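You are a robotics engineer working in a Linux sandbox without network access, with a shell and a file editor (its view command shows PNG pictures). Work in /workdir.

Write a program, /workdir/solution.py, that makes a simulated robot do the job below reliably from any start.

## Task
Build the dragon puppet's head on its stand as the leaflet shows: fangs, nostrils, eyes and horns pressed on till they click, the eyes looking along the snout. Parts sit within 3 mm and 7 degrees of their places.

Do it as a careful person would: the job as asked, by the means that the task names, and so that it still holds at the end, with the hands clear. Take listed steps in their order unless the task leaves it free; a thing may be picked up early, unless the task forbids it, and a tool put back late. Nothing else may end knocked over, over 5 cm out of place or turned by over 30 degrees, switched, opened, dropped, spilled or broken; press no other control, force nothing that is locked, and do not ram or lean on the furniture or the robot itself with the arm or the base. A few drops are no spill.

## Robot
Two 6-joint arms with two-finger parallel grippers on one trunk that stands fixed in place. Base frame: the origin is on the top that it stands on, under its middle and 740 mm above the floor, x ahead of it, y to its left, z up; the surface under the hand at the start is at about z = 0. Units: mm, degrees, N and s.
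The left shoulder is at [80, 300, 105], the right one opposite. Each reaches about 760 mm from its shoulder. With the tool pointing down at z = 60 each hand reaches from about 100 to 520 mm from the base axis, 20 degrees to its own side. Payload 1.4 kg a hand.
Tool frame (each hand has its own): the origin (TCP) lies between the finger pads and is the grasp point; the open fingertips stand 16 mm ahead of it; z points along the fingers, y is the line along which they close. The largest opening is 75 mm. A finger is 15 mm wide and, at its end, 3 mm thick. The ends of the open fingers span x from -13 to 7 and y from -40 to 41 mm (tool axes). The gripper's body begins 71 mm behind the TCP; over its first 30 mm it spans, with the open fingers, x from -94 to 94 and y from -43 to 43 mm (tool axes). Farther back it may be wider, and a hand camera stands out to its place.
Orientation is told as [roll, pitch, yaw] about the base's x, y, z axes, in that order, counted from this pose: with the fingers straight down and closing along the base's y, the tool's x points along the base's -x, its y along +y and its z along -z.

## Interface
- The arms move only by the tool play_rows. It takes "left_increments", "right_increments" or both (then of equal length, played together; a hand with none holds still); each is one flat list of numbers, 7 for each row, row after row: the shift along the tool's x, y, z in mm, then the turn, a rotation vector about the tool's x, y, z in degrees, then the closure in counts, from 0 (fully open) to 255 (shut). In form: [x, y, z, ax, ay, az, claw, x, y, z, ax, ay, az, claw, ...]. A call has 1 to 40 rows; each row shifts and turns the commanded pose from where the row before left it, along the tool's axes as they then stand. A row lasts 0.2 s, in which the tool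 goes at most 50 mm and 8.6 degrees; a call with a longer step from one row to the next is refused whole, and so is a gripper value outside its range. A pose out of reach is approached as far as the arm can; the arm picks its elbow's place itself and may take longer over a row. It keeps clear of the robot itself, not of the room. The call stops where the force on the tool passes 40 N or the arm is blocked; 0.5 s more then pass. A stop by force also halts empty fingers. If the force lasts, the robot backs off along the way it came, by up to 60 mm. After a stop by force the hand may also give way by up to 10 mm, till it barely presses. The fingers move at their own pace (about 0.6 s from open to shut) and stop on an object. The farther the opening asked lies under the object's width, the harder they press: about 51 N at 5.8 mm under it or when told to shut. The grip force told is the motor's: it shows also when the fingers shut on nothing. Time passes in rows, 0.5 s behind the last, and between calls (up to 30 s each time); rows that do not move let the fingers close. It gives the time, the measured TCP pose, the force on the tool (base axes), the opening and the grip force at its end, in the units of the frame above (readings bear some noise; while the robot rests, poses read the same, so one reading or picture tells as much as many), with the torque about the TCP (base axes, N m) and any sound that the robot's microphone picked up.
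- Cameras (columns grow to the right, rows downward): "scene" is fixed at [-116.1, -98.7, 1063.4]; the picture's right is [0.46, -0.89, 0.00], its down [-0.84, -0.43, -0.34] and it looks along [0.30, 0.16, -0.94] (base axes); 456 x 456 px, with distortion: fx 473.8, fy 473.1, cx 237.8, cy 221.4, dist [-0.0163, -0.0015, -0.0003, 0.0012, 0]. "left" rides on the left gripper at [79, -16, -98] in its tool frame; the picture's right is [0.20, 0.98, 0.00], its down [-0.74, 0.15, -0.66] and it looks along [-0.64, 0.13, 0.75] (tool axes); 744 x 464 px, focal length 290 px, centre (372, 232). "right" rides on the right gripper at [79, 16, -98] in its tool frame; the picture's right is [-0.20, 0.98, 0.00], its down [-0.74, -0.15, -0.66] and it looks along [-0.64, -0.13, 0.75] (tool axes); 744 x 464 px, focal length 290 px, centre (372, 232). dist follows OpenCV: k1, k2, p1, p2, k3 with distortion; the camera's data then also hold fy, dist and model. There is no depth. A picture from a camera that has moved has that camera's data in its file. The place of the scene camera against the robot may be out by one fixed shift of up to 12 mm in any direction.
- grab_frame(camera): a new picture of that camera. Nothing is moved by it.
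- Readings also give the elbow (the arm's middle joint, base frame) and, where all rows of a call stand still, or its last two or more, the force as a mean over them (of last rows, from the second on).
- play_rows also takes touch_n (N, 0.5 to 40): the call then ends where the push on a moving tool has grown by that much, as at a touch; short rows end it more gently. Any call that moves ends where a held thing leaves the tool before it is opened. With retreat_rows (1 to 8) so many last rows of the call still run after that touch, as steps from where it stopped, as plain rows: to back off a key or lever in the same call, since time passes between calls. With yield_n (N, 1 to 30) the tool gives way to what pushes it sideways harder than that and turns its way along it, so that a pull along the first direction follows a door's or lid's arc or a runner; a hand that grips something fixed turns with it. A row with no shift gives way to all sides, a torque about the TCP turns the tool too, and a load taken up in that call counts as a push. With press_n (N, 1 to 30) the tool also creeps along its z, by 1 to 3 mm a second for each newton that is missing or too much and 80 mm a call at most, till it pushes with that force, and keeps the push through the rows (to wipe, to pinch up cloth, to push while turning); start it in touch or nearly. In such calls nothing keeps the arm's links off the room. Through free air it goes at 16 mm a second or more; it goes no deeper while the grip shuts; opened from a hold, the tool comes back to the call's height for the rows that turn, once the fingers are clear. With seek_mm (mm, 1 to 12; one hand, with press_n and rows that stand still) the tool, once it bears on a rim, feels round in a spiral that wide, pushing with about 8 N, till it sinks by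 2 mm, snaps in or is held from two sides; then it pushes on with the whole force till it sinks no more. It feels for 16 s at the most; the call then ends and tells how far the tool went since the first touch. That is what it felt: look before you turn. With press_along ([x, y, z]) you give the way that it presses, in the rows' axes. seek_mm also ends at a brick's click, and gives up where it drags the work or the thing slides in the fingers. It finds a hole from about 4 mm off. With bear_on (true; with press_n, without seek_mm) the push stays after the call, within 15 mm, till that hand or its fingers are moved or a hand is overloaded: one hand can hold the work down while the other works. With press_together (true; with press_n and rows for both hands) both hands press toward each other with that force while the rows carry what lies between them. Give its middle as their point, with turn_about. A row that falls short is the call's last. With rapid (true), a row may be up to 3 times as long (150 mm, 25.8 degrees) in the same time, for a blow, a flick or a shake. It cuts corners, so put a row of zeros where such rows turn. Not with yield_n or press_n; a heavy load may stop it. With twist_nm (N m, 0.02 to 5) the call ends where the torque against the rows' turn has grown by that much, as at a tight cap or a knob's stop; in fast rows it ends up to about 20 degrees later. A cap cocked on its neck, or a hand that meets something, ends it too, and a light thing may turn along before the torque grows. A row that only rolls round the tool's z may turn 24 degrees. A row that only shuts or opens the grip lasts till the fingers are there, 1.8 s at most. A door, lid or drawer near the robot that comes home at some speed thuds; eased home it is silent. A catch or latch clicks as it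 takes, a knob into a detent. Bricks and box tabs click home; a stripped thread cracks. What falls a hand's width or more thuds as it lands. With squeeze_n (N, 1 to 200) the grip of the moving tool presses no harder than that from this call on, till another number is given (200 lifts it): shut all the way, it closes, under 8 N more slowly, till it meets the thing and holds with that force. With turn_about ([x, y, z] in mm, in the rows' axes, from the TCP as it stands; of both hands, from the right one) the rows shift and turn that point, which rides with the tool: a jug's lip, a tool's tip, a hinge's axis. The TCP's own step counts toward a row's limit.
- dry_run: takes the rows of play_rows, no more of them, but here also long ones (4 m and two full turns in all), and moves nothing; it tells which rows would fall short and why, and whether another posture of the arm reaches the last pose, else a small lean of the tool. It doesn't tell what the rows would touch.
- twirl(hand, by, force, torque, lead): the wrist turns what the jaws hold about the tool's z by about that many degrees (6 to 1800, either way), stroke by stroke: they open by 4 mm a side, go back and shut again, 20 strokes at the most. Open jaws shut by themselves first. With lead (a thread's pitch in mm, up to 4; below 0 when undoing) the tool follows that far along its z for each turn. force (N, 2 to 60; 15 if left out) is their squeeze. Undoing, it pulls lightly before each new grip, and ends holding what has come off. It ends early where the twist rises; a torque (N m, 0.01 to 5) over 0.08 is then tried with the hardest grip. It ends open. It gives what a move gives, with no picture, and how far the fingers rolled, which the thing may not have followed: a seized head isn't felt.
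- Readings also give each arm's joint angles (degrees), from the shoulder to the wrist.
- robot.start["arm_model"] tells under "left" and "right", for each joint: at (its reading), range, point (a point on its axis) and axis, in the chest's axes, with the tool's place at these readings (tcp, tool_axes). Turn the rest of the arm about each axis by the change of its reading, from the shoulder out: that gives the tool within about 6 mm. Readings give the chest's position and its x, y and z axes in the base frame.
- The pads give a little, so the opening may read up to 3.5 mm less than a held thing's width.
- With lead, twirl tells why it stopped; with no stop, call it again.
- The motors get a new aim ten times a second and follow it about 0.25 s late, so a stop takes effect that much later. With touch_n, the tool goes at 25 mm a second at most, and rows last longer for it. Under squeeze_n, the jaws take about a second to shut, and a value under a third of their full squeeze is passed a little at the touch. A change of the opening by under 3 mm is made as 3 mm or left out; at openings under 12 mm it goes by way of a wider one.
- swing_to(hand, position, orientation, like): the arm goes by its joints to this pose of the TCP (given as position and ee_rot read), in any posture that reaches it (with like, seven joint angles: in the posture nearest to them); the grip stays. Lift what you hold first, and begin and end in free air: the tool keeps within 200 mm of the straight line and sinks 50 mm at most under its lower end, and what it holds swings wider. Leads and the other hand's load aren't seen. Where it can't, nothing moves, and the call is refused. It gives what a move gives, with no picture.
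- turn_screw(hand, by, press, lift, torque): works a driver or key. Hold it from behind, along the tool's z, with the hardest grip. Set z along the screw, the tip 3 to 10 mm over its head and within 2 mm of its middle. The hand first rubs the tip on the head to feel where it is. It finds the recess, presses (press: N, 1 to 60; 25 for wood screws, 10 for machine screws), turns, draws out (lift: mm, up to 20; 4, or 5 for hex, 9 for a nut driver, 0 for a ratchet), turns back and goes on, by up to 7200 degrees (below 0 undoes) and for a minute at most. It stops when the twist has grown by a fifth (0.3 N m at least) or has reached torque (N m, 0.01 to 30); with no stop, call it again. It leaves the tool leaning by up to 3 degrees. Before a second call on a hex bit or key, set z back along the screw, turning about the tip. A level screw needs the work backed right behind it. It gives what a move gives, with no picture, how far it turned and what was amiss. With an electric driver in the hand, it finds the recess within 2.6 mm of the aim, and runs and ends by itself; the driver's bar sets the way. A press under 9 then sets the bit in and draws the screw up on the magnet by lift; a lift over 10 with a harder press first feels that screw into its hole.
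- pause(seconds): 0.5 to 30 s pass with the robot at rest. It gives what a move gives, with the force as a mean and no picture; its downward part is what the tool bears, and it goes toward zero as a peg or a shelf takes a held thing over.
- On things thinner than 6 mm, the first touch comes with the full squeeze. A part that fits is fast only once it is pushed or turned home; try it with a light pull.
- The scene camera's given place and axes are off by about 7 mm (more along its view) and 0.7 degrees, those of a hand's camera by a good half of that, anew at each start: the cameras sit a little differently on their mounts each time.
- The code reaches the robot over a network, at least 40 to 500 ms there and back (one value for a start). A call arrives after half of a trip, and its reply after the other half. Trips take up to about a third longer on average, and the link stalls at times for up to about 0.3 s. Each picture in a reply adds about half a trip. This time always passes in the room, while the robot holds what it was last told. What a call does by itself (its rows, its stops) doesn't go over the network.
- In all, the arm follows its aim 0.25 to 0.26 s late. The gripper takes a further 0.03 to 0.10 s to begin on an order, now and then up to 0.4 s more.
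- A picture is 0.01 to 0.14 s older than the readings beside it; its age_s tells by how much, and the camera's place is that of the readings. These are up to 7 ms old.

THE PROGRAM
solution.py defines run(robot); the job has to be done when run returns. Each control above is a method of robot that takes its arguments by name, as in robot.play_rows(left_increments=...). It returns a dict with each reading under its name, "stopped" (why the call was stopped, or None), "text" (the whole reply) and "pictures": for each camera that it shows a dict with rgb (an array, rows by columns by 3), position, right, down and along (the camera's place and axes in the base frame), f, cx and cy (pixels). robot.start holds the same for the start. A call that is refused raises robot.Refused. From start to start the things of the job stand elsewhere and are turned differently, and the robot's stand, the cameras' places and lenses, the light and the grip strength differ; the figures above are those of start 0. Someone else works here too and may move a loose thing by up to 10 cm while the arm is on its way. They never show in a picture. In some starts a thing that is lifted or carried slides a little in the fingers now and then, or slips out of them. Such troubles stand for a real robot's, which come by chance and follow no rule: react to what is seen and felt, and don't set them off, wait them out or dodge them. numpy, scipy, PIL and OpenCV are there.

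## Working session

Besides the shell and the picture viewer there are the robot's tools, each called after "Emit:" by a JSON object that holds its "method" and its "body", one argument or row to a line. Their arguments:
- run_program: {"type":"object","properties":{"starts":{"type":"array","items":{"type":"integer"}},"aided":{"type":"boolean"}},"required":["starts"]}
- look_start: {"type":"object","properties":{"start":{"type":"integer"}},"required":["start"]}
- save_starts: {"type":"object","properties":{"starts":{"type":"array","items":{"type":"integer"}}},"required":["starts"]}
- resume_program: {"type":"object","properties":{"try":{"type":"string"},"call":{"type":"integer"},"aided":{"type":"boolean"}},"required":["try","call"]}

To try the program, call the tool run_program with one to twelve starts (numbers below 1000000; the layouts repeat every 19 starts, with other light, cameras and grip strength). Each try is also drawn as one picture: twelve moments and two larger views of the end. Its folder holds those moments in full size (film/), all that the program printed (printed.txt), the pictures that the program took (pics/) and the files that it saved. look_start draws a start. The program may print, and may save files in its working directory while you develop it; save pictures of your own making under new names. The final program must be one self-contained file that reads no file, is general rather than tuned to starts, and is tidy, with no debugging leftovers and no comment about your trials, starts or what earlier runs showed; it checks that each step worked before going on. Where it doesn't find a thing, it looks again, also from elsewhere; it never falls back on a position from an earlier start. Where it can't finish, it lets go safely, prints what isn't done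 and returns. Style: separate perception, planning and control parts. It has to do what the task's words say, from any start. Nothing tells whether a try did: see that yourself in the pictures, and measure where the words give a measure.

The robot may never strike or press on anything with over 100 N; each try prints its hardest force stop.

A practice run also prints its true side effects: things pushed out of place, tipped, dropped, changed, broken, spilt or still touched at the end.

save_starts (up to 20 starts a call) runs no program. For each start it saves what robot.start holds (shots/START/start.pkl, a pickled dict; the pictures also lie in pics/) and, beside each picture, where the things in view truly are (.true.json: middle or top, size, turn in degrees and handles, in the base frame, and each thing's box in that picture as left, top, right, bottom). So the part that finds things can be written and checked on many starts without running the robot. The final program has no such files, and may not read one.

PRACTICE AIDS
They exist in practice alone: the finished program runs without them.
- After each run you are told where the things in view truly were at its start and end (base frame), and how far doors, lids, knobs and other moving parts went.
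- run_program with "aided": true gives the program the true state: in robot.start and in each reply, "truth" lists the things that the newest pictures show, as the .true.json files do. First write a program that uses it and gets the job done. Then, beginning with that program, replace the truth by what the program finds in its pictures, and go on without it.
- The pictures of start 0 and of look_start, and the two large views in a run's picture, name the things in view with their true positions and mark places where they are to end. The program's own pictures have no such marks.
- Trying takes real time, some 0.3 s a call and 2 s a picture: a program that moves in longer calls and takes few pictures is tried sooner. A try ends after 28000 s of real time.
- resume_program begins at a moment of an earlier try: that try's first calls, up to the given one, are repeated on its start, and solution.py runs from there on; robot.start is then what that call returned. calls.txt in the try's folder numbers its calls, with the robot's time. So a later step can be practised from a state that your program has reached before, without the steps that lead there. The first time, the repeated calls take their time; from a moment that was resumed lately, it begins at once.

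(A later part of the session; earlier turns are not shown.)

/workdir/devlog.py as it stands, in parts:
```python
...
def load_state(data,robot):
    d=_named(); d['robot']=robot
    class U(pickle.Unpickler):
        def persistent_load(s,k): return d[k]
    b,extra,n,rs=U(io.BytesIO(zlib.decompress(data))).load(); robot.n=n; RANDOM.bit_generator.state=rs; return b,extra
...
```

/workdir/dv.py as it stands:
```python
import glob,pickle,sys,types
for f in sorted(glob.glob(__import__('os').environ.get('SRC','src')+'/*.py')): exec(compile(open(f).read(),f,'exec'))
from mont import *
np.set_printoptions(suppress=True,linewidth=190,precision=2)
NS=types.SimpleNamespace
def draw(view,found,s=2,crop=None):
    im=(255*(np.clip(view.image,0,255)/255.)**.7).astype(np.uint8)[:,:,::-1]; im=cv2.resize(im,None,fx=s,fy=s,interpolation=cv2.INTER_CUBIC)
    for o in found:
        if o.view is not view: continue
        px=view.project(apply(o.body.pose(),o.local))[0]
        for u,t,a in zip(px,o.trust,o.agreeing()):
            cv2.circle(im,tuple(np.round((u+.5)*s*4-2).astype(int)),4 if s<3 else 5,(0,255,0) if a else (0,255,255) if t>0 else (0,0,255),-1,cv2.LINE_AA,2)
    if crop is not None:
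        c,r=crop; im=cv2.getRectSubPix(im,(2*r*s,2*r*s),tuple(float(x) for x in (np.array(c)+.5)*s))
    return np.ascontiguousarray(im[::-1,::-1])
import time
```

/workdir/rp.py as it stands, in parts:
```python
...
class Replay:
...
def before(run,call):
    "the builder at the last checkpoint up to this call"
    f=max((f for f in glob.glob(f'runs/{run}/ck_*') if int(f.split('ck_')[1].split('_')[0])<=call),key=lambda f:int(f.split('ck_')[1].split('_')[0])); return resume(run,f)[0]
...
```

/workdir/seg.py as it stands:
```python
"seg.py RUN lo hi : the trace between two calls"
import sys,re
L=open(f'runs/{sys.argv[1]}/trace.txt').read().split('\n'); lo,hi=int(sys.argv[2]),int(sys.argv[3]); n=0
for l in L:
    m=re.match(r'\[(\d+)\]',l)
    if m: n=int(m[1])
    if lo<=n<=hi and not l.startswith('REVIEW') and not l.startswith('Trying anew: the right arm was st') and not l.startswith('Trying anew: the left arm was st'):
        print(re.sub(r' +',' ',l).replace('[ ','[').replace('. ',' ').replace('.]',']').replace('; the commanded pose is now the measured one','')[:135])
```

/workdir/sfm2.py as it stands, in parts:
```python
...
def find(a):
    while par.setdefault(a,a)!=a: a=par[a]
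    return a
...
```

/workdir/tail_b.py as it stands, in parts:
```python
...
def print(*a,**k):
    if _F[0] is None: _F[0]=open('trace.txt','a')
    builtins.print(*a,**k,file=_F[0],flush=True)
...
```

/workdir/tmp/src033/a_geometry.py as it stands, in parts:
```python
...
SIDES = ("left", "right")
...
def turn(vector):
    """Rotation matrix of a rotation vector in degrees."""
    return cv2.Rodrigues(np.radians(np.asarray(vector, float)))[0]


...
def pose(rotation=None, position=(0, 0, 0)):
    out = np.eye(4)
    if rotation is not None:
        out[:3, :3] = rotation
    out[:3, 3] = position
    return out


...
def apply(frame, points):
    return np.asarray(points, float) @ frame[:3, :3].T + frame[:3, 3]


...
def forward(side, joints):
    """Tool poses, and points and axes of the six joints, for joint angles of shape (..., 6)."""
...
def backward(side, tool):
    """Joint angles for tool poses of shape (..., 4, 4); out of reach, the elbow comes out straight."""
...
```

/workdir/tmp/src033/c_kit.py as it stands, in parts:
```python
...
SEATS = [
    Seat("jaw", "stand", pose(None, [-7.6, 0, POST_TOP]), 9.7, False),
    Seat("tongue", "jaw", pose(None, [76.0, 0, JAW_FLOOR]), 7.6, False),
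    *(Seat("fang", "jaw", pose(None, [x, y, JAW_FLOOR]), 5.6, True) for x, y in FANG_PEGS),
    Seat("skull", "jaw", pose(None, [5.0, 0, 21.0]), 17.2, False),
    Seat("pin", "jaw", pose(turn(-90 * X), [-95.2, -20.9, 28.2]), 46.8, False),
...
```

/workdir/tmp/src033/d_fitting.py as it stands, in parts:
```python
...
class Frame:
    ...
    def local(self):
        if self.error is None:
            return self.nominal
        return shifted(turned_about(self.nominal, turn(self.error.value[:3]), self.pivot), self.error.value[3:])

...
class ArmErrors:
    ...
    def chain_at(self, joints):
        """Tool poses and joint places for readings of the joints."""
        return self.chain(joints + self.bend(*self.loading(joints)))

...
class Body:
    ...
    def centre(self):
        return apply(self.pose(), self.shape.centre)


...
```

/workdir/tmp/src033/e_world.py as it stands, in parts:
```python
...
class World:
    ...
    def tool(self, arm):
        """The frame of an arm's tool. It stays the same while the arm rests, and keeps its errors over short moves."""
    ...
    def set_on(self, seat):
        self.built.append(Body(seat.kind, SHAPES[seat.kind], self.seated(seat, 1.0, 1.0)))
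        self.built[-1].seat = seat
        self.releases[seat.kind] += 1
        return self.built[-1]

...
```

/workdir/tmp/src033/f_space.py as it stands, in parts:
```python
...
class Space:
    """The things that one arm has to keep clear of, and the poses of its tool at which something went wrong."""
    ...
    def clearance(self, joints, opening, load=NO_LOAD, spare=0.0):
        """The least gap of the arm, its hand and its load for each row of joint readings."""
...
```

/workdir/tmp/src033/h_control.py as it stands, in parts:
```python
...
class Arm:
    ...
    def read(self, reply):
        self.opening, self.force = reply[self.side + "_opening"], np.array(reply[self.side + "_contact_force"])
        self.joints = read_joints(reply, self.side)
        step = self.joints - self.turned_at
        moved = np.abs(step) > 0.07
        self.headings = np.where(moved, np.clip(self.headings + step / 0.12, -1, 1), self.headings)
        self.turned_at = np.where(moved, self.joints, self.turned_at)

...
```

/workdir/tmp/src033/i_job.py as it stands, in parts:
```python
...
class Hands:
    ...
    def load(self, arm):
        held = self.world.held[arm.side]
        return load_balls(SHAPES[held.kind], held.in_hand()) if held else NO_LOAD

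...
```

```bash
cd /workdir && export OMP_NUM_THREADS=1 OPENBLAS_NUM_THREADS=1 && cat > tmp/k5.py <<'EOF'
from rp import *
r=Replay('033_start38')
for i in range(414,433):
    n,k,d=r.log[i]
    if n!='play_rows': continue
    rows=np.array(k['left_increments']).reshape(-1,7)
    print(i+1,len(rows),np.array(d['left_joint angles']),np.array(d['left_ee_rot']),np.array(d['left_position']))
    if i+1 in (425,): print(rows[:,:6].round(1)); print(d['text'][:700])
EOF
PYTHONPATH=.:$PYTHONPATH python3 tmp/k5.py; grep -n 'JOINT_LOW\|JOINT_HIGH' src/*.py | cut -c1-170; grep -n 'def backward' -A32 src/a_geometry.py; grep -n 'def reachable' -A6 src/*.py;  grep -n 'def readings_for' -A12 src/d_fitting.py
```

```text
415 34 [-13.6  27.7   0.   87.4  32.3  77.5 -44.6] [ 16.9 -30.8 -39.4] [542.1 410.4  67.5]
417 40 [-30.1  37.7   0.   85.1  26.2  53.   49. ] [-46.7   3.   67.3] [548.3 437.   56.5]
418 1 [-30.1  37.7   0.   85.1  26.2  53.   49. ] [-46.7   3.   67.3] [548.3 437.   56.5]
420 23 [-12.3  41.3   0.   66.8  48.9  98.4  53.4] [-14.4 -20.   70. ] [567.2 399.4  50.1]
422 3 [-12.3  41.2   0.   66.8  48.9  98.4  53.4] [-14.4 -20.   69.9] [567.  399.3  50.2]
423 30 [ -8.4  50.1   0.   49.   72.7  90.  -20.7] [  2.9  -7.7 -12.4] [520.2 383.9  51.2]
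425 17 [ -7.5  63.3   0.   23.5  74.5  92.2 -19.3] [  8.4 -16.9 -12.7] [587.3 390.7  57.2]
[[ -0.8  -0.4   0.4  -0.1   0.6  -0.1]
 [ -0.7  -0.4   0.4  -0.1   0.6  -0.1]
 [ -0.8  -0.    0.2   0.    0.9  -0.1]
 [ -0.8  -0.    0.1   0.    0.9  -0.1]
 [ -0.8   0.    0.1   0.    0.9  -0.1]
 [ -0.9   0.    0.1   0.    0.9  -0.1]
 [ -1.    0.1   0.    0.    0.9  -0.1]
 [ -9.8   2.2  23.8  -0.3   0.1  -0.1]
 [  0.    0.1   0.1   0.    0.    0. ]
 [  1.7   0.3 -18.2  -0.4  -1.1  -0. ]
 [  7.5  -2.5   1.3   0.6   1.7   0.1]
 [  0.9   1.1   2.7   0.    0.    0.1]
 [  0.3  -0.1   2.7  -0.    0.   -0. ]
 [  0.3  -0.1   2.7  -0.    0.   -0. ]
 [  0.    0.    0.   -0.   -0.   -0. ]
 [  0.    0.    0.   -0.   -0.   -0. ]
 [  0.    0.    0.   -0.   -0.   -0. ]]
t: 937.6
left_position: [587.3, 390.7, 57.2]
left_ee_rot: [8.4, -16.9, -12.7]
left_contact_force: [-6.8, -0.6, -1.0]
left_moment: [0.05, -0.56, -0.03]
left_opening: 25.8
left_gripper_force: 0.0
left_joint angles: [-7.5, 63.3, 0.0, 23.5, 74.5, 92.2, -19.3]
left_elbow: [314.0, 334.0, 224.0]
right_position: [278.1, -484.5, 375.8]
right_ee_rot: [-0.3, -55.2, -40.0]
right_contact_force: [-0.2, -0.2, 0.6]
right_moment: [-0.01, -0.01, 0.01]
right_opening: 0.0
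right_gripper_force: 34.6
right_joint angles: [-40.0, -15.9, 0.0, 70.8, 69.9, 90.3, 0.0]
right_elbow: [20.0, -266.1, 358.8]
left joints allow a turn about the tool's z of: [100.0, -140.0]
chest position: [0.0, -0.0, 104.9]
chest axes: [[1.0, 0
426 3 [ -7.6  63.4   0.   25.7  74.2  92.2 -19.3] [  7.7 -15.  -12.5] [581.8 390.4  46. ]
427 14 [ -7.4  65.3   0.   26.   75.5  92.3 -19. ] [  6.5 -11.7 -12. ] [573.1 387.8  27.1]
428 24 [ -19.7   48.9    0.    55.    75.6   49.3 -105.4] [ 13.4 -38.8 -90.6] [541.9 391.6  49.8]
430 36 [-22.2  36.    0.   76.3  39.   72.9  34.7] [-30.1 -14.4  56.4] [551.6 421.8  66.2]
432 40 [ -6.1  26.8   0.   81.9  47.5 123.8  93.2] [-29.6 -29.  114.5] [539.4 407.1 103.3]
src/a_geometry.py:32:JOINT_LOW = np.array([-100.0, -88.0, 33.0, -88.0, 10.0, -118.0])
src/a_geometry.py:33:JOINT_HIGH = np.array([100.0, 118.0, 175.0, 88.0, 170.0, 118.0])
src/a_geometry.py:185:    return np.minimum(joints - JOINT_LOW, JOINT_HIGH - joints).min(-1)
src/f_space.py:147:        towards = np.clip(centre + RANDOM.normal(size=6) * RANDOM.uniform(4, 40), JOINT_LOW + 3, JOINT_HIGH - 3)
src/g_grasping.py:140:                    drawback = 0.4 * np.exp(-np.maximum(room, 0) / 2) + 1.5 * np.exp((JOINT_LOW[2] - joints[:, 2]) / 6)
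src/h_control.py:104:        aims = np.clip(aims, JOINT_LOW - [0, 0, 12, 0, 6, 0], JOINT_HIGH + [0, 0, 0, 0, 6, 0])
160:def backward(side, tool):
161-    """Joint angles for tool poses of shape (..., 4, 4); out of reach, the elbow comes out straight."""
162-    s = SIGN[side]
163-    x, z = tool[..., :3, 0], tool[..., :3, 2]
164-    hand = tool[..., :3, 3] - HAND * z - TCP_OFFSET * x - arm_base(side)
165-    heading = np.arctan2(hand[..., 1], hand[..., 0])
166-    cos, sin = np.cos(heading), np.sin(heading)
167-    z_out, z_across = z[..., 0] * cos + z[..., 1] * sin, z[..., 1] * cos - z[..., 0] * sin
168-    x_out, x_across = x[..., 0] * cos + x[..., 1] * sin, x[..., 1] * cos - x[..., 0] * sin
169-    swing = np.arcsin(np.clip(z_across, -1, 1))
170-    pitch = np.arctan2(z_out, z[..., 2]) % (2 * math.pi)
171-    x_along = x_out * np.sin(pitch) + x[..., 2] * np.cos(pitch)
172-    roll = np.arctan2(np.cos(swing) * x_across - np.sin(swing) * x_along,
173-                      x_out * np.cos(pitch) - x[..., 2] * np.sin(pitch))
174-    reach = np.hypot(hand[..., 0], hand[..., 1]) - SHOULDER - WRIST * np.sin(pitch)
175-    height = hand[..., 2] - WRIST * np.cos(pitch)
176-    bend = np.arccos(np.clip((reach ** 2 + height ** 2 - UPPER_ARM ** 2 - FOREARM ** 2)
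177-                             / (2 * UPPER_ARM * FOREARM), -1, 1))
178-    shoulder = np.arctan2(reach, height) - np.arctan2(FOREARM * np.sin(bend), UPPER_ARM + FOREARM * np.cos(bend))
179-    elbow = bend + math.radians(ELBOW_BEND)
180-    return np.degrees(np.stack([-s * heading, shoulder, elbow, pitch - shoulder - elbow,
181-                                math.pi / 2 + s * swing, -s * roll], -1))
182-
183-
184-def joint_margin(joints):
185-    return np.minimum(joints - JOINT_LOW, JOINT_HIGH - joints).min(-1)
186-
187-
188-def joint_torques(chain, point, force):
189-    """Torques (N m) that a force at a point of the tool puts on the joints."""
190-    _, points, axes = chain
191-    lever = np.asarray(point)[..., None, :] - points
192-    return (np.cross(lever, np.asarray(force)[..., None, :]) * axes).sum(-1) / 1000
src/f_space.py:198:def reachable(joints, margin=3.0):
src/f_space.py-199-    return joint_margin(joints) > margin
src/f_space.py-200-
src/f_space.py-201-
src/f_space.py-202-def viewpoints(errors, targets, distances, flattest, count=12000):
src/f_space.py-203-    """Joint readings at which the hand's camera has one of the targets in the open part of its picture."""
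src/f_space.py-204-    rise = RANDOM.uniform(math.sin(math.radians(flattest)), 1, count)
115:    def readings_for(self, tools):
116-        """The readings that take the tool from here through some nearby poses."""
117-        rough = self.errors.joints_for(tools, self.headings) - self.play.value
118-        headings, out = self.headings, []
119-        for before, after in zip([self.joints, *rough], rough):
120-            headings = np.clip(headings + (after - before) / 0.12, -1, 1)
121-            out.append(headings)
122-        return self.errors.joints_for(tools, np.array(out)) - self.play.value
123-
124-    def rates(self):
125-        tool, points, axes = self.chain()
126-        e, joint = self.errors, twists(axes, points)
127-        return e.ground.rates() + [(e.offsets, joint), (e.sag, joint * self.load), (e.slack, joint * self.lean),
```

```bash
cd /workdir && sed -n 85,214p src/f_space.py
```

```text
        if not len(joints):
            return np.zeros(0)
        tool, points, axes = self.errors.chain_at(joints)
        base, shoulder, elbow, wrist, hand, _ = np.moveaxis(points, 1, 0)
        balls = np.vstack([hand_balls(self.errors.side, opening, spare), load])
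        centres = balls[:, :3] @ tool[:, :3, :3].transpose(0, 2, 1) + tool[:, None, :3, 3]
        gaps = [(self.distances(centres) - balls[:, 3]).min(1)]
        links = [shoulder + (elbow - shoulder) * k for k in np.linspace(0.4, 1, 5)]
        links += [elbow + (wrist - elbow) * k for k in np.linspace(0.15, 1, 7)]
        links += [(wrist + hand) / 2] + [hand + k * axes[:, 4] for k in (-35, 0, 35)]
        gaps.append(self.distances(np.stack(links, 1), FAR + 46).min(1) - 46 - 2 * spare)
        # With the wrist over the base's axis, the tool's pose no longer tells the joints.
        gaps.append(((hand - base) * unit(shoulder - base)).sum(1) - 70)
        coarse = np.arange(0, len(balls), 3)
        for start, end, radius in ((base - 105 * Z, base + 10 * Z, 90), (shoulder, elbow, 52),
                                   (elbow, elbow + 0.75 * (wrist - elbow), 34)):
            gaps.append(from_segment(centres[:, coarse], start, end).min(1) - radius)
        return np.min(gaps, 0)


LEVERS = np.array([7.0, 8.0, 7.0, 4.5, 3.5, 2.5])


def stretch(a, b):
    """About how far (mm) the arm's parts go between two postures."""
    return norm((a - b) * LEVERS)


def between(a, b, step):
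    return a + (b - a) * np.linspace(0, 1, int(stretch(a, b) / step) + 2)[:, None]


def find_path(space, start, goal, opening, load, room):
    """Corners of a clear path of the joints. Near its ends it may be as tight as they are."""
    ends = np.array([start, goal])
    tight = np.minimum(space.clearance(ends, opening, load) - 1.0, room)

    def clear(a, b):
        joints = between(a, b, 14)
        away = stretch(joints[:, None], ends)
        needed = np.minimum(room, np.minimum(tight + 0.15 * away, np.maximum(tight, 0) + 0.06 * away).min(1))
        return all((space.clearance(joints[k::4], opening, load) > needed[k::4]).all() for k in (2, 0, 1, 3))

    if clear(start, goal):
        return [start, goal]
    trees = [[(start, None)], [(goal, None)]]

    def grow(tree, towards, most):
        node = tree[int(np.argmin(stretch(np.array([node[0] for node in tree]), towards)))]
        distance = stretch(node[0], towards)
        joints = node[0] + (towards - node[0]) * min(1.0, most / max(distance, 1e-6))
        if not clear(node[0], joints):
            return None
        tree.append((joints, node))
        return tree[-1]

    def trace(node):
        return [] if node is None else trace(node[1]) + [node[0]]

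    for attempt in range(1200):
        tree, other = trees[attempt % 2], trees[1 - attempt % 2]
        centre = tree[0][0] + (other[0][0] - tree[0][0]) * RANDOM.random() ** 2 + [0, -10, -5, -5, 0, 0]
        towards = np.clip(centre + RANDOM.normal(size=6) * RANDOM.uniform(4, 40), JOINT_LOW + 3, JOINT_HIGH - 3)
        new = grow(tree, towards, RANDOM.uniform(40, 320))
        met = new and grow(other, new[0], np.inf)
        if met:
            path = trace(new) + trace(met)[-2::-1]
            return shortened(path if attempt % 2 == 0 else path[::-1], clear)
    raise NoWay("no clear path")


def shortened(path, clear):
    out, index = [path[0]], 0
    while index < len(path) - 1:
        index = next(k for k in range(len(path) - 1, index, -1) if k == index + 1 or clear(path[index], path[k]))
        out.append(path[index])
    return out


def raised(space, joints, opening, load, room):
    """The posture straight above at which the hand and its load pass over what lies about, and their height."""
    tool = space.errors.chain_at(joints)[0]
    lowest = apply(tool, np.vstack([hand_balls(space.errors.side, opening), load])[:, :3])[:, 2].min()
    rises = np.linspace(0, max(CRUISE - lowest, 0), 9)
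    postures = space.errors.joints_for(moved_by(tool, rises[:, None] * Z))
    gaps = space.clearance(postures, opening, load)
    clear = reachable(postures, 1) & (gaps > np.minimum(gaps[0] - 0.5 + 0.05 * rises, room))
    last = int(np.cumprod(clear[1:]).sum())
    return postures[last] if rises[last] > 1 else joints, lowest + rises[last]


def high_path(space, start, goal, opening, load, room):
    """A clear path that keeps high over the table, where things may lie that are not known."""
    if not reachable(goal, -4) or space.clearance(goal, opening, load)[0] < -1:
        raise NoWay("there is no room at the goal")
    if stretch(start, goal) < 90:
        return find_path(space, start, goal, opening, load, room)
    ends, heights = zip(*(raised(space, joints, opening, load, room) for joints in (start, goal)))
    floor = Shape([Hull(block(150, 900, -900, 900, -50, min(*heights, CRUISE) - room - 10))])
    higher = Space(space.errors, space.bodies + [fixed("unknown", floor, np.eye(4))])
    if (higher.clearance(ends, opening, load) > np.minimum(space.clearance(ends, opening, load), room) - 0.5).all():
        space = higher
    path = [start] + find_path(space, *ends, opening, load, room) + [goal]
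    return [start] + [joints for before, joints in zip(path, path[1:]) if joints is not before]


def way_out(space, start, opening, load):
    """A posture near by with more room round it, for an arm that is hemmed in."""
    steps = 30 * unit(RANDOM.normal(size=(150, 6))) / LEVERS
    gaps = sum(space.clearance(start + share * steps, opening, load) / share for share in (0.25, 0.5, 1))
    return start + steps[np.argmax(gaps + 10 * np.minimum(joint_margin(start + steps), 2))]


def reachable(joints, margin=3.0):
    return joint_margin(joints) > margin


def viewpoints(errors, targets, distances, flattest, count=12000):
    """Joint readings at which the hand's camera has one of the targets in the open part of its picture."""
    rise = RANDOM.uniform(math.sin(math.radians(flattest)), 1, count)
    bearing = RANDOM.uniform(0, 2 * math.pi, count)
    back = np.c_[np.sqrt(1 - rise ** 2)[:, None] * np.c_[np.cos(bearing), np.sin(bearing)], rise]
    ray = np.c_[RANDOM.uniform(-0.55, 0.55, count), RANDOM.uniform(-0.55, -0.3, count), np.ones(count)]
    axes = frames_along(-back, RANDOM.normal(size=(count, 3))) @ frames_along(ray, X).transpose(0, 2, 1)
    eyes = targets[RANDOM.integers(len(targets), size=count)] + back * RANDOM.uniform(*distances, count)[:, None]
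    cameras = poses(axes, eyes)
    joints = errors.joints_for(cameras @ inverse(errors.mount))
    good = reachable(joints, 4)
    return joints[good], cameras[good]
```

```bash
cd /workdir && export OMP_NUM_THREADS=1 OPENBLAS_NUM_THREADS=1 && cat > tmp/k6.py <<'EOF'
import pickle,glob,numpy as np
for f in sorted(glob.glob('runs/03[23]_start*/log.pkl')):
    log=pickle.load(open(f,'rb')); out=[]
    for i,(n,k,d) in enumerate(log):
        if n=='play_rows':
            for s in ('left','right'):
                if s+'_increments' in k and d[s+'_joint angles'][3]<33.5: out.append(f"{i+1}{s[0]}:{d[s+'_joint angles'][3]:.0f}")
    if out: print(f.split('/')[1],*out[:14])
EOF
python3 tmp/k6.py; grep -n 'ELBOW_BEND\b' src/a_geometry.py | head -2; cat near.py; python3 pc.py 033_start4 1455 1456; sed -n 1,84p src/f_space.py
```

```text
033_start18 809r:18 810r:24
033_start38 425l:24 426l:26 427l:26
31:ELBOW_BEND = 13.77
144:    wrist = elbow + FOREARM * leaning(q[..., 1, :] + q[..., 2, :] - math.radians(ELBOW_BEND))
"near.py RUN call side : model's nearest things at that call (world of the checkpoint before)"
import sys; from rp import *
from lg import load
run,call,side=sys.argv[1],int(sys.argv[2]),sys.argv[3]; log,first=load(run)
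ck=max((f for f in glob.glob(f'runs/{run}/ck_*') if int(f.split('ck_')[1].split('_')[0])<=call+int((sys.argv[4:]or[0])[0])),key=lambda f:int(f.split('ck_')[1].split('_')[0]))
b=resume(run,ck); b=b[0] if isinstance(b,tuple) else b; w=b.world
while log[call-first-1][0]!='play_rows': call-=1
for a in b.arms.values(): a.read(log[call-first-1][2])
a=b.arms[side]; T=b.tool(a); print(ck,T[:3,3].round(),T[:3,2].round(2),T[:3,0].round(2),a.joints.round())
sp=b.space(a); balls=hand_balls(side,a.opening); c=apply(T,balls[:,:3])
for body in sp.bodies:
    d=Space(None,[body]).distances(c)-balls[:,3]
    if d.min()<25: print(body.kind,body.centre().round(),(body.shape.high-body.shape.low).round(),d.min().round(1),balls[d.argmin()].round(),c[d.argmin()].round())


# ======================================================================
# Planning: keeping clear, paths and viewpoints
# ======================================================================

FAR = 36.0
ROOMY = 14.0
CRUISE = 80.0
NO_LOAD = np.zeros((0, 4))
BLANK = np.zeros((464, 744, 0))


@functools.cache
def finger_balls(s):
    tip = np.vstack([block(-4.5, 6.8, 0, 2.6 * s, FINGERTIP, FINGERTIP), block(-34, 7, 0, 8.4 * s, -18, -18)])
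    end = np.vstack([block(-4.5, 6.8, 0, 2.6 * s, FINGERTIP, FINGERTIP), block(-18, 7, 0, 5.3 * s, 0, 0)])
    rest = [level(hull.skin(20), 2.5) for hull in FINGERS[s].hulls[1:]]
    return np.vstack([level(Hull(end).skin(4.5), 0.0), level(Hull(tip).skin(10), 0.0)] + rest)


def hand_balls(side, opening, spare=0.0):
    """The hand as a cloud of balls. Those behind the fingers' ends are grown by spare."""
    fingers = [finger_balls(s) + [0, s * opening / 2, 0, 0] for s in (1, -1)]
    balls = np.vstack(fingers + [PALM.balls(26, 6.0), CAMERA_BOX[side].balls(22, 5.0)])
    return level(balls[:, :3], balls[:, 3] + spare * (balls[:, 3] > 0))


def load_balls(shape, in_hand):
    balls = shape.balls(max(5.0, round(shape.radius / 7)), 0.0)
    return level(apply(in_hand, balls[:, :3]), 0.0)


def from_segment(points, start, end):
    along = (end - start)[:, None]
    offset = points - start[:, None]
    share = np.clip((offset * along).sum(-1) / (along * along).sum(-1), 0, 1)
    return norm(offset - along * share[..., None])


class Space:
    """The things that one arm has to keep clear of, and the poses of its tool at which something went wrong."""

    def __init__(self, errors, bodies, mishaps=()):
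        self.errors, self.bodies, self.mishaps, self.boxes = errors, bodies, mishaps, []
        for body in bodies:
            frame = body.pose()
            for hull in body.shape.hulls:
                centre, extent = apply(frame, hull.centre), np.abs(frame[:3, :3]) @ hull.half
                self.boxes.append((centre, frame[:3, :3], hull.half, hull.rounding, extent))
        self.centres = np.array([box[0] for box in self.boxes])
        self.extents = np.array([box[4] for box in self.boxes])

    def wariness(self, tools):
        """What speaks against tool poses for being like those of mishaps."""
        cost = np.zeros(len(tools))
        for mishap in self.mishaps:
            turned = 3 - (tools[:, :3, :3] * mishap[:3, :3]).sum((1, 2))
            cost += 3 * np.exp(-(norm(tools[:, :3, 3] - mishap[:3, 3]) / 40) ** 2 - turned / 0.25)
        return cost

    def distances(self, points, limit=FAR):
        """Distance from each point to the nearest thing, up to a limit."""
        flat = points.reshape(-1, 3)
        out = np.full(len(flat), limit)
        if not len(flat):
            return out.reshape(points.shape[:-1])
        low, high = self.centres - self.extents - limit, self.centres + self.extents + limit
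        columns = np.ascontiguousarray(flat.T)
        for index in np.nonzero((low < columns.max(1)).all(1) & (high > columns.min(1)).all(1))[0]:
            near = np.nonzero((columns[2] < high[index, 2])
                              & (columns[1] > low[index, 1]) & (columns[1] < high[index, 1])
                              & (columns[0] > low[index, 0]) & (columns[0] < high[index, 0]))[0]
            if len(near):
                centre, axes, half, rounding, _ = self.boxes[index]
                x, y, z = (np.abs((flat[near] - centre) @ axes) - half + [rounding, rounding, 0]).T
                side = np.hypot(np.maximum(x, 0), np.maximum(y, 0)) + np.minimum(np.maximum(x, y), 0) - rounding
                distance = np.hypot(np.maximum(side, 0), np.maximum(z, 0)) + np.minimum(np.maximum(side, z), 0)
                out[near] = np.minimum(out[near], distance)
        return out.reshape(points.shape[:-1])

    def clearance(self, joints, opening, load=NO_LOAD, spare=0.0):
        """The least gap of the arm, its hand and its load for each row of joint readings."""
        joints = np.atleast_2d(joints)
```

View /workdir/tmp/a.png

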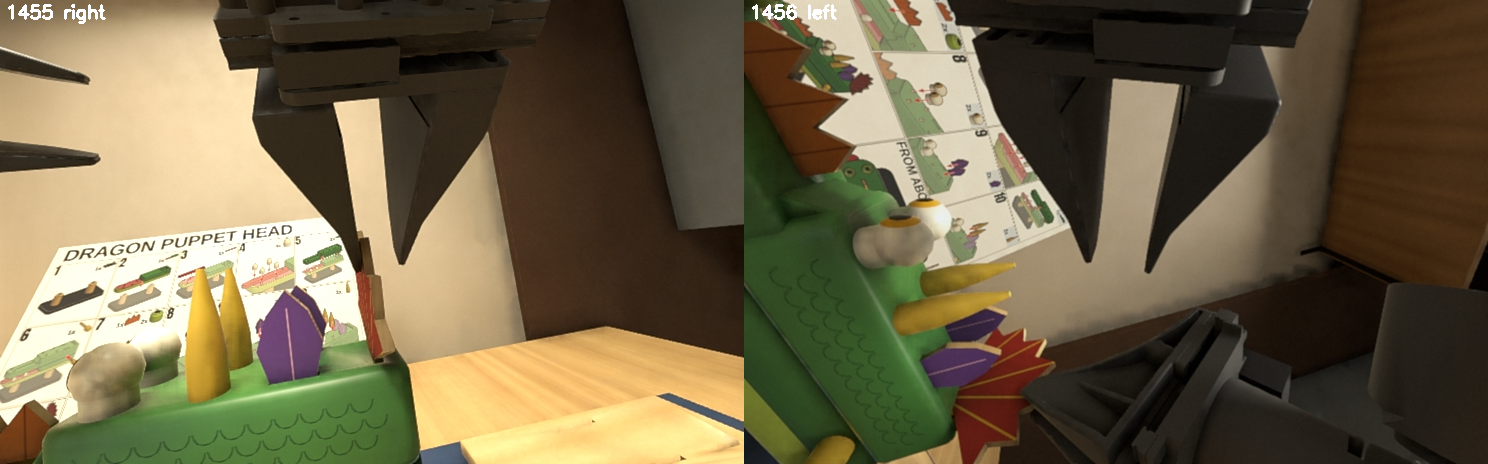

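```bash
cd /workdir && export OMP_NUM_THREADS=1 OPENBLAS_NUM_THREADS=1 && cat > tmp/k7.py <<'EOF'
from rp import *
run='033_start4'
b=before(run,1560); w=b.world; r=b.rig.robot
b0=before(run,1420)
fr=next(x for x in w.built if x.kind=='frill')
w0=b0.world; w0.held={s:None for s in SIDES}; fr=w0.set_on(SEATS[-1]); print('frill',fr.centre().round(1))
a=b0.arms['right']; a.read(r.log[1453][2]); T=b0.tool(a); print(T.round(2))
rows=np.array(r.log[1457][1]['right_increments']).reshape(-1,7)
t=forward('right',a.joints)[0]; sp=Space(w0.errors['right'],[fr])
print('start',sp.clearance(a.joints,a.opening).round(1))
for row in rows[:8]:
    t=t@pose(turn(row[3:6]),row[:3]); j=backward('right',t); tt=w0.errors['right'].chain_at(j)[0]
    print(row[:6].round(1),tt[:3,3].round(1),sp.clearance(j,a.opening).round(1))
EOF
PYTHONPATH=.:$PYTHONPATH python3 tmp/k7.py; python3 seg.py 033_start18 795 815 | cut -c1-200; python3 lg.py 033_start18 802 813 | cut -c1-150; grep -n 'STANDOFF' src/*.py | cut -c1-150
```

```text
frill [373.8  93.  166.6]
[[ -0.58   0.     0.82 346.64]
 [ -0.02   1.    -0.02  85.21]
 [ -0.82  -0.03  -0.58 197.1 ]
 [  0.     0.     0.     1.  ]]
start [-3.3]
[-3.5 -3.8  1.8  0.2  0.3  0. ] [349.3  81.8 198.9] [-1.8]
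[-6.8 -7.6  3.4  0.4  0.5  0.1] [355.5  73.9 202.4] [2.9]
[-13.  -15.2   6.1   0.7   0.9   0.2] [367.1  58.1 209.3] [15.8]
[-22.3 -28.3   9.1   1.1   1.6   0.4] [385.6  28.8 221.6] [30.]
[-22.9 -32.2   7.1   0.9   1.5   0.5] [402.5  -4.7 235.1] [30.]
[-21.4 -33.8   4.1   0.7   1.3   0.5] [415.7 -39.8 248.7] [30.]
[-19.5 -35.1   1.1   0.5   1.    0.6] [425.1 -76.1 262.4] [30.]
[-17.4 -36.2  -2.    0.4   0.7   0.6] [ 430.5 -113.1  276.2] [30.]
[804] AFRESH right
[805] crest right ground 3.2 lean 1 0 w 4.0 18.0 at [406 -135 14] to [303 -113 9]
[807] CUT right [15 4]
[808] AFRESH right
[808] CUT right [0 0]
[809] AFRESH right
[809] CUT right [0 0]
Trying anew: the right arm does not get there.
[810] AFRESH right
[810] CUT right [0 0]
[811] AFRESH right
802 r 21 130mm [ 411.4 -112.9  111. ] o 0.0 F [-0.  1.  1.]   
803 pic r
804 r 29 173mm [476.7 -85.4  73.2] o 0.0 F [ 1.  0. -2.]   
805 pic r
806 r 3 0mm [475.1 -86.3  72. ] o 18.0 F [-1.  0. -2.]   
807 r 40 580mm [489.2 -81.4  92. ] o 18.0 F [ 6.  2. -1.]   REACH
808 r 40 628mm [ 509.9 -121.1  194.4] o 18.0 F [-2. -2. -3.]   REACH
809 r 40 639mm [ 567.1 -228.2  273.8] o 18.0 F [-0. -1. -4.]   REACH
810 r 18 444mm [ 492.6 -384.   358.5] o 18.0 F [ 3. -1.  1.]   REACH
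811 r 14 244mm [ 256.8 -485.4  386.6] o 18.0 F [ 0. -0.  1.]   
812 r 9 27mm [ 280.7 -485.9  375.6] o 18.0 F [-0.  1.  1.]   
813 r 21 498mm [ 428.  -156.1  109.5] o 18.0 F [ 1. -0.  0.]   
src/g_grasping.py:7:STANDOFF = 28.0
src/g_grasping.py:133:        for shift, widths in ((0 * Z, grips.openings), (-STANDOFF * tools[:, :3, 2], grips.openings),
src/g_grasping.py:134:                              (-0.4 * STANDOFF * tools[:, :3, 2], grips.openings), (self.lift, grips.widths)):
src/g_grasping.py:179:    joints, back = (space.errors.joints_for(moved_by(tools, -way * height)) for height in (6, STANDOFF))
src/g_grasping.py:231:              for shift in (0 * Z, STANDOFF * Z, 0.3 * NUDGE * ways, NUDGE * ways, NUDGE * ways + STANDOFF * Z)]
src/g_grasping.py:283:        coming = relative[index] @ poses(np.eye(3), -np.array([0, 12, STANDOFF])[:, None] * Z)
src/g_grasping.py:284:        going = moved_by(relative[index], np.array([0, 12, STANDOFF])[:, None] * Z)
src/i_job.py:109:        self.glide(arm, [self.tool(arm) @ pose(None, -STANDOFF * Z)])
src/i_job.py:128:        backs = STANDOFF + np.arange(0, 50, 8)
src/i_job.py:172:        self.travel_to(arm, shifted(tool, STANDOFF * Z))
src/i_job.py:181:            self.glide(arm, [shifted(self.tool(arm), STANDOFF * Z)])
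src/i_job.py:242:            self.travel_to(arm, shifted(base.pose() @ tool, -STANDOFF * way))
src/i_job.py:251:                self.glide(arm, [shifted(self.tool(arm), -STANDOFF * way)])
```

```bash
cd /workdir && sed -n 56,92p src/c_kit.py; grep -n 'HOLDS' -B3 -A6 src/c_kit.py; grep -n '^SEATS' -B6 -A16 src/c_kit.py; grep -n 'def plan_poke' -A22 src/g_grasping.py; grep -n 'HOLD_DOWN =' src/*.py; grep -n '"stand":' -A4 src/c_kit.py | head -12
```

```text
    x, z = np.array(mirrored(half), float).T
    faces = [Mark(np.c_[-s * x, np.full(len(x), 2.0 * s), z], s * Y, paint, closed=False) for s in (1, -1)]
    return Shape([Hull([(x, y, z) for x, z in core for y in (-2, 2)]) for core in cores], faces)


def stand_shape():
    posts = [Hull(lathe([(13.9, 14.2), (13.9, POST_TOP)], x), "wood") for x in (-60, 60)]
    pins = [Hull(lathe([(3.9, POST_TOP), (3.9, 64), (3.1, 65)], x), "steel") for x in (-60, 60)]
    return Shape([Hull(slab(-99.9, 99.9, 44.9, 0, 14.2, 15.2, 15.2, 2.2, 2.2), "slate")] + posts + pins)


def jaw_shape():
    hulls = [Hull(slab(-120, 119.9, 26.0, 0, JAW_FLOOR, 8.5, 18.2, 3.9, 3.3), "olive"),
             Hull(slab(-120, 7.6, 25.9, 15.8, JAW_TOP, 5.9, 5.9, 0.3, 0.8), "green")]
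    mouth = level(np.roll(rounded(0, 111.7, 22.5, 1, 14.1), -14, 0), JAW_FLOOR)[6:-6]
    marks = [Mark(mouth, Z, "pink", closed=False), hole(rectangle(-111.8, -78.4, -15.3, 15.3), JAW_TOP, "green")]
    marks += [facing_mark(circle(3.2, count=16)[::-1], [-95.2, s * 25.9, 28.2], s * Y, "green") for s in (1, -1)]
    return Shape(hulls + pegs(FANG_PEGS, JAW_FLOOR, 5.6) + pegs(TONGUE_PEGS, JAW_FLOOR, 7.6), marks)


def skull_shape():
    hulls = [Hull(slab(-124.2, 18.4, 28.0, 17.6, SKULL_TOP, 8.5, 8.5, 3.2, 4.4), "green"),
             Hull(slab(0, 123.8, 25.2, 17.2, SNOUT_TOP, 4, 19.1, 2.8, 2.2), "green"),
             Hull(block(-116.3, -83.7, -14.9, 14.9, 0, 18), "wood")]
    hulls += [Hull([(x, y, z) for z in heights for x in (14, 28 - 0.7 * (z - 39)) for y in (-19, 19)])
              for heights in ((39, 42), (42, 46), (46, 50), (50, 56))]
    hulls += pegs(NOSTRIL_PEGS, SNOUT_TOP, 7.0) + pegs(EYE_PEGS + HORN_PEGS, SKULL_TOP, 6.8)
    slots = [rectangle(-113.5, -109.1, -18.2, 18.2)] + [rectangle(-84.8, -63.8, y - 2.2, y + 2.2) for y in (-18, 18)]
    marks = [hole(rectangle(31.3, 88.3, -2.1, 2.1), SNOUT_TOP, "green")] + [hole(s, SKULL_TOP, "green") for s in slots]
    return Shape(hulls, marks)


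def eye_shape():
    ball = [(11.9 * math.sin(a), 14.6 - 11.9 * math.cos(a)) for a in np.radians(np.linspace(45, 175, 12))]
    marks = [bore("white"), facing_mark(circle(7.0), EYE_MIDDLE + 9.6 * GAZE, GAZE, "iris"),
             facing_mark(circle(4.1)[::-1], EYE_MIDDLE + 11.7 * GAZE, GAZE, "iris")]
    return Shape([Hull(lathe(ball), "white"), Hull(lathe([(9.5, 0), (9.5, 7)]), "white")], marks)
240-             "crest": 9.6, "ear": 9.6, "frill": 9.6}
241-
242-# Where a hand may hold a base down while a part is pressed on beyond the stand's front post, or its rear one.
243:HOLDS = {("jaw", 1): patch((-68, -35), (-3, 3), JAW_TOP), ("jaw", -1): patch((-20, 0), (-3, 3), JAW_TOP),
244-         ("skull", 1): patch((-95, -50), (-2, 2), SKULL_TOP),
245-         ("skull", -1): np.vstack([patch((40, 70), y, SNOUT_TOP) for y in (-13, 13)])}
246-
247-# The directions that point up when a kind is put down, each with how far askew (degrees) it still falls into place.
248-RESTS = {"jaw": [(Z, 0)], "skull": [(*leaning(-4.6), 0)], "tongue": [(Z, 0)], "pin": [(*leaning(84), 20)],
249-         "fang": [(Z, 26), (Z, 26), (X, 14)], "nostril": [(Z, 30), (Z, 30), (X, 16)],
180-TURNED = SPUN + ("eye",)
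181-LOOK_ALIKES = (("skull",), ("jaw",), ("tongue",), ("frill",), ("crest",), ("ear",), ("pin", "horn"), ("nostril",),
182-               ("eye", "fang"))
183-
184-# Where a part belongs: on which base, at which pose on it, how deep it goes in, and whether it has to click.
185-Seat = collections.namedtuple("Seat", "kind base pose depth clicks")
186:SEATS = [
187-    Seat("jaw", "stand", pose(None, [-7.6, 0, POST_TOP]), 9.7, False),
188-    Seat("tongue", "jaw", pose(None, [76.0, 0, JAW_FLOOR]), 7.6, False),
189-    *(Seat("fang", "jaw", pose(None, [x, y, JAW_FLOOR]), 5.6, True) for x, y in FANG_PEGS),
190-    Seat("skull", "jaw", pose(None, [5.0, 0, 21.0]), 17.2, False),
191-    Seat("pin", "jaw", pose(turn(-90 * X), [-95.2, -20.9, 28.2]), 46.8, False),
192-    Seat("crest", "skull", pose(None, [61.0, 0, SNOUT_TOP - 9.6]), 9.6, False),
193-    *(Seat("nostril", "skull", pose(None, [x, y, SNOUT_TOP]), 7.0, True) for x, y in NOSTRIL_PEGS),
194-    *(Seat("eye", "skull", pose(None, [x, y, SKULL_TOP]), 6.8, True) for x, y in EYE_PEGS),
195-    *(Seat("ear", "skull", pose(None, [-74.3, y, SKULL_TOP - 9.6]), 9.6, False) for y in (-18, 18)),
196-    *(Seat("horn", "skull", pose(None, [x, y, SKULL_TOP]), 6.8, True) for x, y in HORN_PEGS),
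197-    Seat("frill", "skull", pose(turn(90 * Z), [-110.7, 0, SKULL_TOP - 9.6]), 9.6, False),
198-]
199-COUNTS = collections.Counter(seat.kind for seat in SEATS)
200-
201-
202-def patch(x, y, z):
172:def plan_poke(space, spots, way, force):
173-    """A tool pose at which shut fingers can push on one of the spots along a way, and that spot."""
174-    count = 6000
175-    axes = frames_along(way + RANDOM.normal(size=(count, 3)) * 0.45, RANDOM.normal(size=(count, 3)))
176-    corners = SHUT_TIP @ axes.transpose(0, 2, 1)
177-    touched = RANDOM.choice(spots, count)
178-    tools = poses(axes, touched - corners.mean(1) - np.ptp(corners @ way, axis=1)[:, None] / 2 * way)
179-    joints, back = (space.errors.joints_for(moved_by(tools, -way * height)) for height in (6, STANDOFF))
180-    beyond = pushing_aims(space.errors.chain_at(joints), touched, force * way)
181-    margin = np.min([joint_margin(each) for each in (joints, back, joints + beyond)], 0)
182-    costs = np.where((margin > 2) & (axes[:, :, 2] @ way > 0.55), 3 * np.exp(-np.abs(margin) / 5), np.inf)
183-    costs += 2 * (1 - axes[:, :, 2] @ way) + 0.05 * norm(beyond[:, 3:]) + space.wariness(tools)
184-    best = np.argsort(costs)[:min(400, np.isfinite(costs).sum())]
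185-    things = Space(space.errors, [body for body in space.bodies if body.kind not in ("arm", "finger")])
186-    robot = Space(space.errors, [body for body in space.bodies if body.kind in ("arm", "finger")])
187-    for postures in (joints[best], back[best]):
188-        room, apart = things.clearance(postures, 0.0, spare=3.0), robot.clearance(postures, 0.0)
189-        costs[best] += np.where((room > 2.5) & (apart > 15), 6 * np.exp(-np.abs(apart - 15) / 6), np.inf)
190-    if not np.isfinite(costs[best]).any():
191-        raise NoWay("there is no room for a hand to push")
192-    index = best[costs[best].argmin()]
193-    return tools[index], touched[index]
194-
src/g_grasping.py:10:HOLD_DOWN = 14.0
115:    "stand": stand_shape(),
116-    "rack": Shape([Hull(block(-99.8, 99.8, -42.2, 42.2, 0, 11.9), "wood")]),
117-    "leaflet": Shape([Hull(block(0, 3, -210, 210, 2, 299), "white"), Hull(block(3, 40, -190, 190, 20, 280))]),
118-    "jaw": jaw_shape(),
119-    "skull": skull_shape(),
--
161:    "stand": Looks(("slate",), [Z], [0], [10]),
162-    "rack": Looks(("wood",), [Z], [0], [8]),
163-    "skull": Looks(("green",), rolled(*range(0, 360, 18)) + leaning(-5), [0, 8], [20, 35]),
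164-    "jaw": Looks(("green", "olive", "pink"), rolled(0, 20, -20, 90, -90, 180), [0, 7], [10, 25]),
165-    "tongue": Looks(("red",), rolled(0, 90), [0], [5, 12]),
--
```

```bash
cd /workdir && export OMP_NUM_THREADS=1 OPENBLAS_NUM_THREADS=1 && cat > tmp/k8.py <<'EOF'
from rp import *
for run in sorted(glob.glob('runs/033_start*')):
    out=[]
    for f in sorted(glob.glob(run+'/ck_*'),key=lambda f:int(f.split('ck_')[1].split('_')[0]))[2::3]+glob.glob(run+'/ck_*end.bin'):
        b=load_state(open(f,'rb').read(),NS())[0]; w=b.world
        jaw=next((x for x in w.built if x.kind=='jaw'),None)
        if jaw is None: continue
        ends=np.array([[-120,0,0],[120,0,0],[0,0,0.]])
        lift=(apply(jaw.frame.local(),ends)-apply(jaw.seat.pose,ends))[:,2]
        out.append(f'{lift[0]:.1f}/{lift[1]:.1f}')
    print(run[5:],*out)
EOF
PYTHONPATH=.:$PYTHONPATH python3 tmp/k8.py; cat > tmp/k9.py <<'EOF'
from rp import *
r=Replay('033_start18')
for i in range(805,811):
    n,k,d=r.log[i]
    if n!='play_rows': continue
    print(i+1,np.array(d['right_joint angles']),np.array(d['left_position']),np.array(d['left_joint angles'])); t=d['text']; print('   ',t[t.find('out of reach')-10:][:330] if 'out of reach' in t else '')
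EOF
PYTHONPATH=.:$PYTHONPATH python3 tmp/k9.py
```

```text
033_start14 0.0/0.0 -0.6/1.0 0.3/0.7 -0.4/1.2 -0.4/1.2 -0.4/1.2 -0.2/0.7 -0.2/0.7 0.9/0.3 1.5/-1.1 2.3/-1.8 2.3/-1.8 2.3/-1.8 2.3/-1.8 2.3/-1.8 2.3/-1.8 2.3/-1.8 2.3/-1.8 0.7/0.3 0.7/0.3
033_start18 0.0/0.0 -0.6/0.3 -0.7/0.4 -0.7/0.4 -0.7/0.4 0.1/0.7 -1.6/0.5 -0.4/1.0 0.2/0.0 -0.2/-0.2 -0.2/-0.2 0.3/-1.5 0.3/-1.5 0.3/-1.5 0.3/-1.5 0.3/-1.5 0.3/-1.5 0.3/-1.5 0.3/-1.5 0.3/-1.5 0.3/-1.5 0.9/-1.5 0.9/-1.5
033_start31 0.0/0.0 -1.8/1.1 0.7/0.6 0.7/0.6 0.7/0.6 -0.1/0.5 -0.7/0.9 -0.8/0.9 -0.3/0.4 -0.3/0.4 -0.3/0.4 -0.3/0.4 -0.3/0.4 -0.3/0.4 -0.3/0.4 -0.3/0.4 -0.3/0.4 -0.3/0.4 -0.8/0.4
033_start38 0.0/0.0 -0.7/1.1 -0.9/0.6 -0.9/0.6 0.1/0.5 -0.3/1.1 -0.8/0.3 0.2/-0.1 0.2/-0.1 -0.7/0.2 -0.7/0.2 -0.7/0.2 -0.7/0.2 -0.7/0.2 -0.7/0.2 -0.7/0.2 -0.7/0.2 -0.7/0.2 -0.6/0.6 -0.6/0.6
033_start4 0.0/0.0 -0.1/0.1 -0.1/0.1 -0.1/0.1 -0.1/0.6 -0.0/0.8 0.1/0.5 -0.2/0.4 0.8/0.6 0.3/1.3 0.2/0.1 0.0/-0.2 0.0/-0.2 0.0/-0.2 0.0/-0.2 0.0/-0.2 0.0/-0.2 0.0/-0.2 0.0/-0.2 0.0/-0.2 0.0/-0.2 -4.3/10.5 -3.9/10.4
033_start43 0.0/0.0 -0.7/0.3 -0.7/0.3 -0.2/0.4 -0.2/0.4 -0.2/0.4 -0.1/0.5 -0.2/0.3 -0.2/0.6 0.3/0.6 -0.3/0.2 -0.3/0.2 -0.3/0.2 -0.3/0.2 -0.3/0.2 -0.3/0.2 -0.3/0.2 -0.3/0.2 -0.3/0.2 -0.3/0.2 1.0/-1.2 1.0/-1.2
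033_start46 0.0/0.0 0.0/0.0 -0.7/1.3 0.0/0.6 -0.4/1.1 -0.9/1.7 -0.5/0.8 -0.6/0.9 -0.6/0.9 -0.6/0.9 -0.6/0.9 -0.6/0.9 -0.6/0.9 -0.6/0.9 -0.6/0.9 -0.6/0.9 -0.7/0.5 -0.7/0.5
033_start48 0.0/0.0 -0.7/0.6 -0.1/0.2 -0.1/0.8 -0.1/0.8 -0.1/0.8 -0.1/0.8 -0.1/0.8 -0.2/0.2 0.9/1.0 0.2/0.6 1.1/-1.2 0.4/0.4 0.4/0.4 0.4/0.4 0.4/0.4 0.4/0.4 0.4/0.4 0.4/0.4 0.4/0.4 0.4/0.4 0.5/-0.3
033_start50 0.0/0.0 -0.8/0.6 -0.8/0.6 -0.4/0.4 -0.4/0.4 0.0/0.6 -0.3/0.8 0.0/0.1 -0.5/0.0 -0.5/0.0 -0.5/0.0 -0.5/0.0 -0.5/0.0 -0.5/0.0 -0.5/0.0 -0.5/0.0 -0.5/0.0 0.5/-0.5 0.5/-0.5
033_start51 0.0/0.0 -1.1/-0.2 -1.1/0.3 -1.1/0.3 -1.2/-0.4 -1.3/-0.2 -0.9/-0.5 -1.3/-0.5 -1.3/-0.5 -0.9/-0.1 -0.9/-0.1 -0.9/-0.1 -0.9/-0.1 -0.9/-0.1 -0.9/-0.1 -0.9/-0.1 -0.9/-0.1 -0.1/-0.1 -0.1/-0.1
033_start54 0.0/0.0 0.1/0.5 0.1/0.5 0.1/0.2 0.1/0.2 0.6/0.2 -0.0/0.8 0.2/1.0 0.3/-0.2 0.4/-0.1 0.4/-0.1 0.4/-0.1 0.4/-0.1 0.4/-0.1 0.4/-0.1 0.4/-0.1 0.4/-0.1 0.4/-0.1 -0.2/0.5 -0.2/0.5
033_start55 0.0/0.0 -0.5/0.2 0.4/0.1 -0.1/0.8 -0.4/0.8 0.4/-0.1 0.3/-0.5 -0.2/-0.5 -0.2/-0.5 -0.2/-0.5 -0.2/-0.5 -0.2/-0.5 -0.2/-0.5 -0.2/-0.5 -0.2/-0.5 -0.2/-0.5 -0.2/-0.5 0.5/-2.3
806 [ 28.5  50.7   0.   43.   79.2 101.9  34. ] [244.8 521.  378.2] [-50.1 -15.6   0.   70.3  69.6  89.8  -0.4]
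    
807 [ 28.2  50.3   0.   39.1  78.7 101.8  33.9] [244.9 520.9 378.2] [-50.1 -15.6   0.   70.3  69.6  89.9  -0.4]
    ight hand out of reach, approached as far as the arm can: row 7 (row 7: joint 4 at its end (1 is at the shoulder); short by 13.0 mm and 1.0 degrees)
right joints allow a turn about the tool's z of: [80.0, -10.0]
chest position: [-0.1, -0.2, 105.0]
chest axes: [[1.0, 0.0, 0.0], [0.0, 1.0, 0.0], [0.0, 0.0, 1.0]]
808 [ 26.6  41.4   0.   33.5  79.4 111.   27. ] [244.9 520.8 378.2] [-50.1 -15.6   0.   70.3  69.6  89.9  -0.4]
    ight hand out of reach, approached as far as the arm can: row 9 (row 9: joint 4 at its end (1 is at the shoulder); short by 22.0 mm and 2.0 degrees)
right joints allow a turn about the tool's z of: [90.0, -10.0]
chest position: [-0.1, -0.2, 105.0]
chest axes: [[1.0, 0.0, 0.0], [0.0, 1.0, 0.0], [0.0, 0.0, 1.0]]
809 [ 13.4  42.5   0.   17.6  78.4 115.1  36.2] [244.8 520.9 378.1] [-50.1 -15.6   0.   70.3  69.6  89.8  -0.4]
    ight hand out of reach, approached as far as the arm can: row 7 (row 7: joint 4 at its end (1 is at the shoulder); short by 22.0 mm and 4.0 degrees)
right joints allow a turn about the tool's z of: [80.0, 0.0]
chest position: [-0.1, -0.2, 105.0]
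chest axes: [[1.0, 0.0, 0.0], [0.0, 1.0, 0.0], [0.0, 0.0, 1.0]]
810 [ -6.7  26.4   0.   23.6  80.8 106.9  21.4] [244.8 520.9 378.1] [-50.1 -15.6   0.   70.3  69.6  89.8  -0.4]
    ight hand out of reach, approached as far as the arm can: row 7 (row 7: joint 4 at its end (1 is at the shoulder); short by 10.0 mm and 0.0 degrees)
right joints allow a turn about the tool's z of: [100.0, -140.0]
chest position: [-0.1, -0.2, 105.0]
chest axes: [[1.0, 0.0, 0.0], [0.0, 1.0, 0.0], [0.0, 0.0, 1.0]]
811 [-42.3  -8.9   0.   55.9  83.9  90.5  -4.6] [244.7 520.9 378.1] [-50.1 -15.6   0.   70.3  69.6  89.8  -0.4]
    
```

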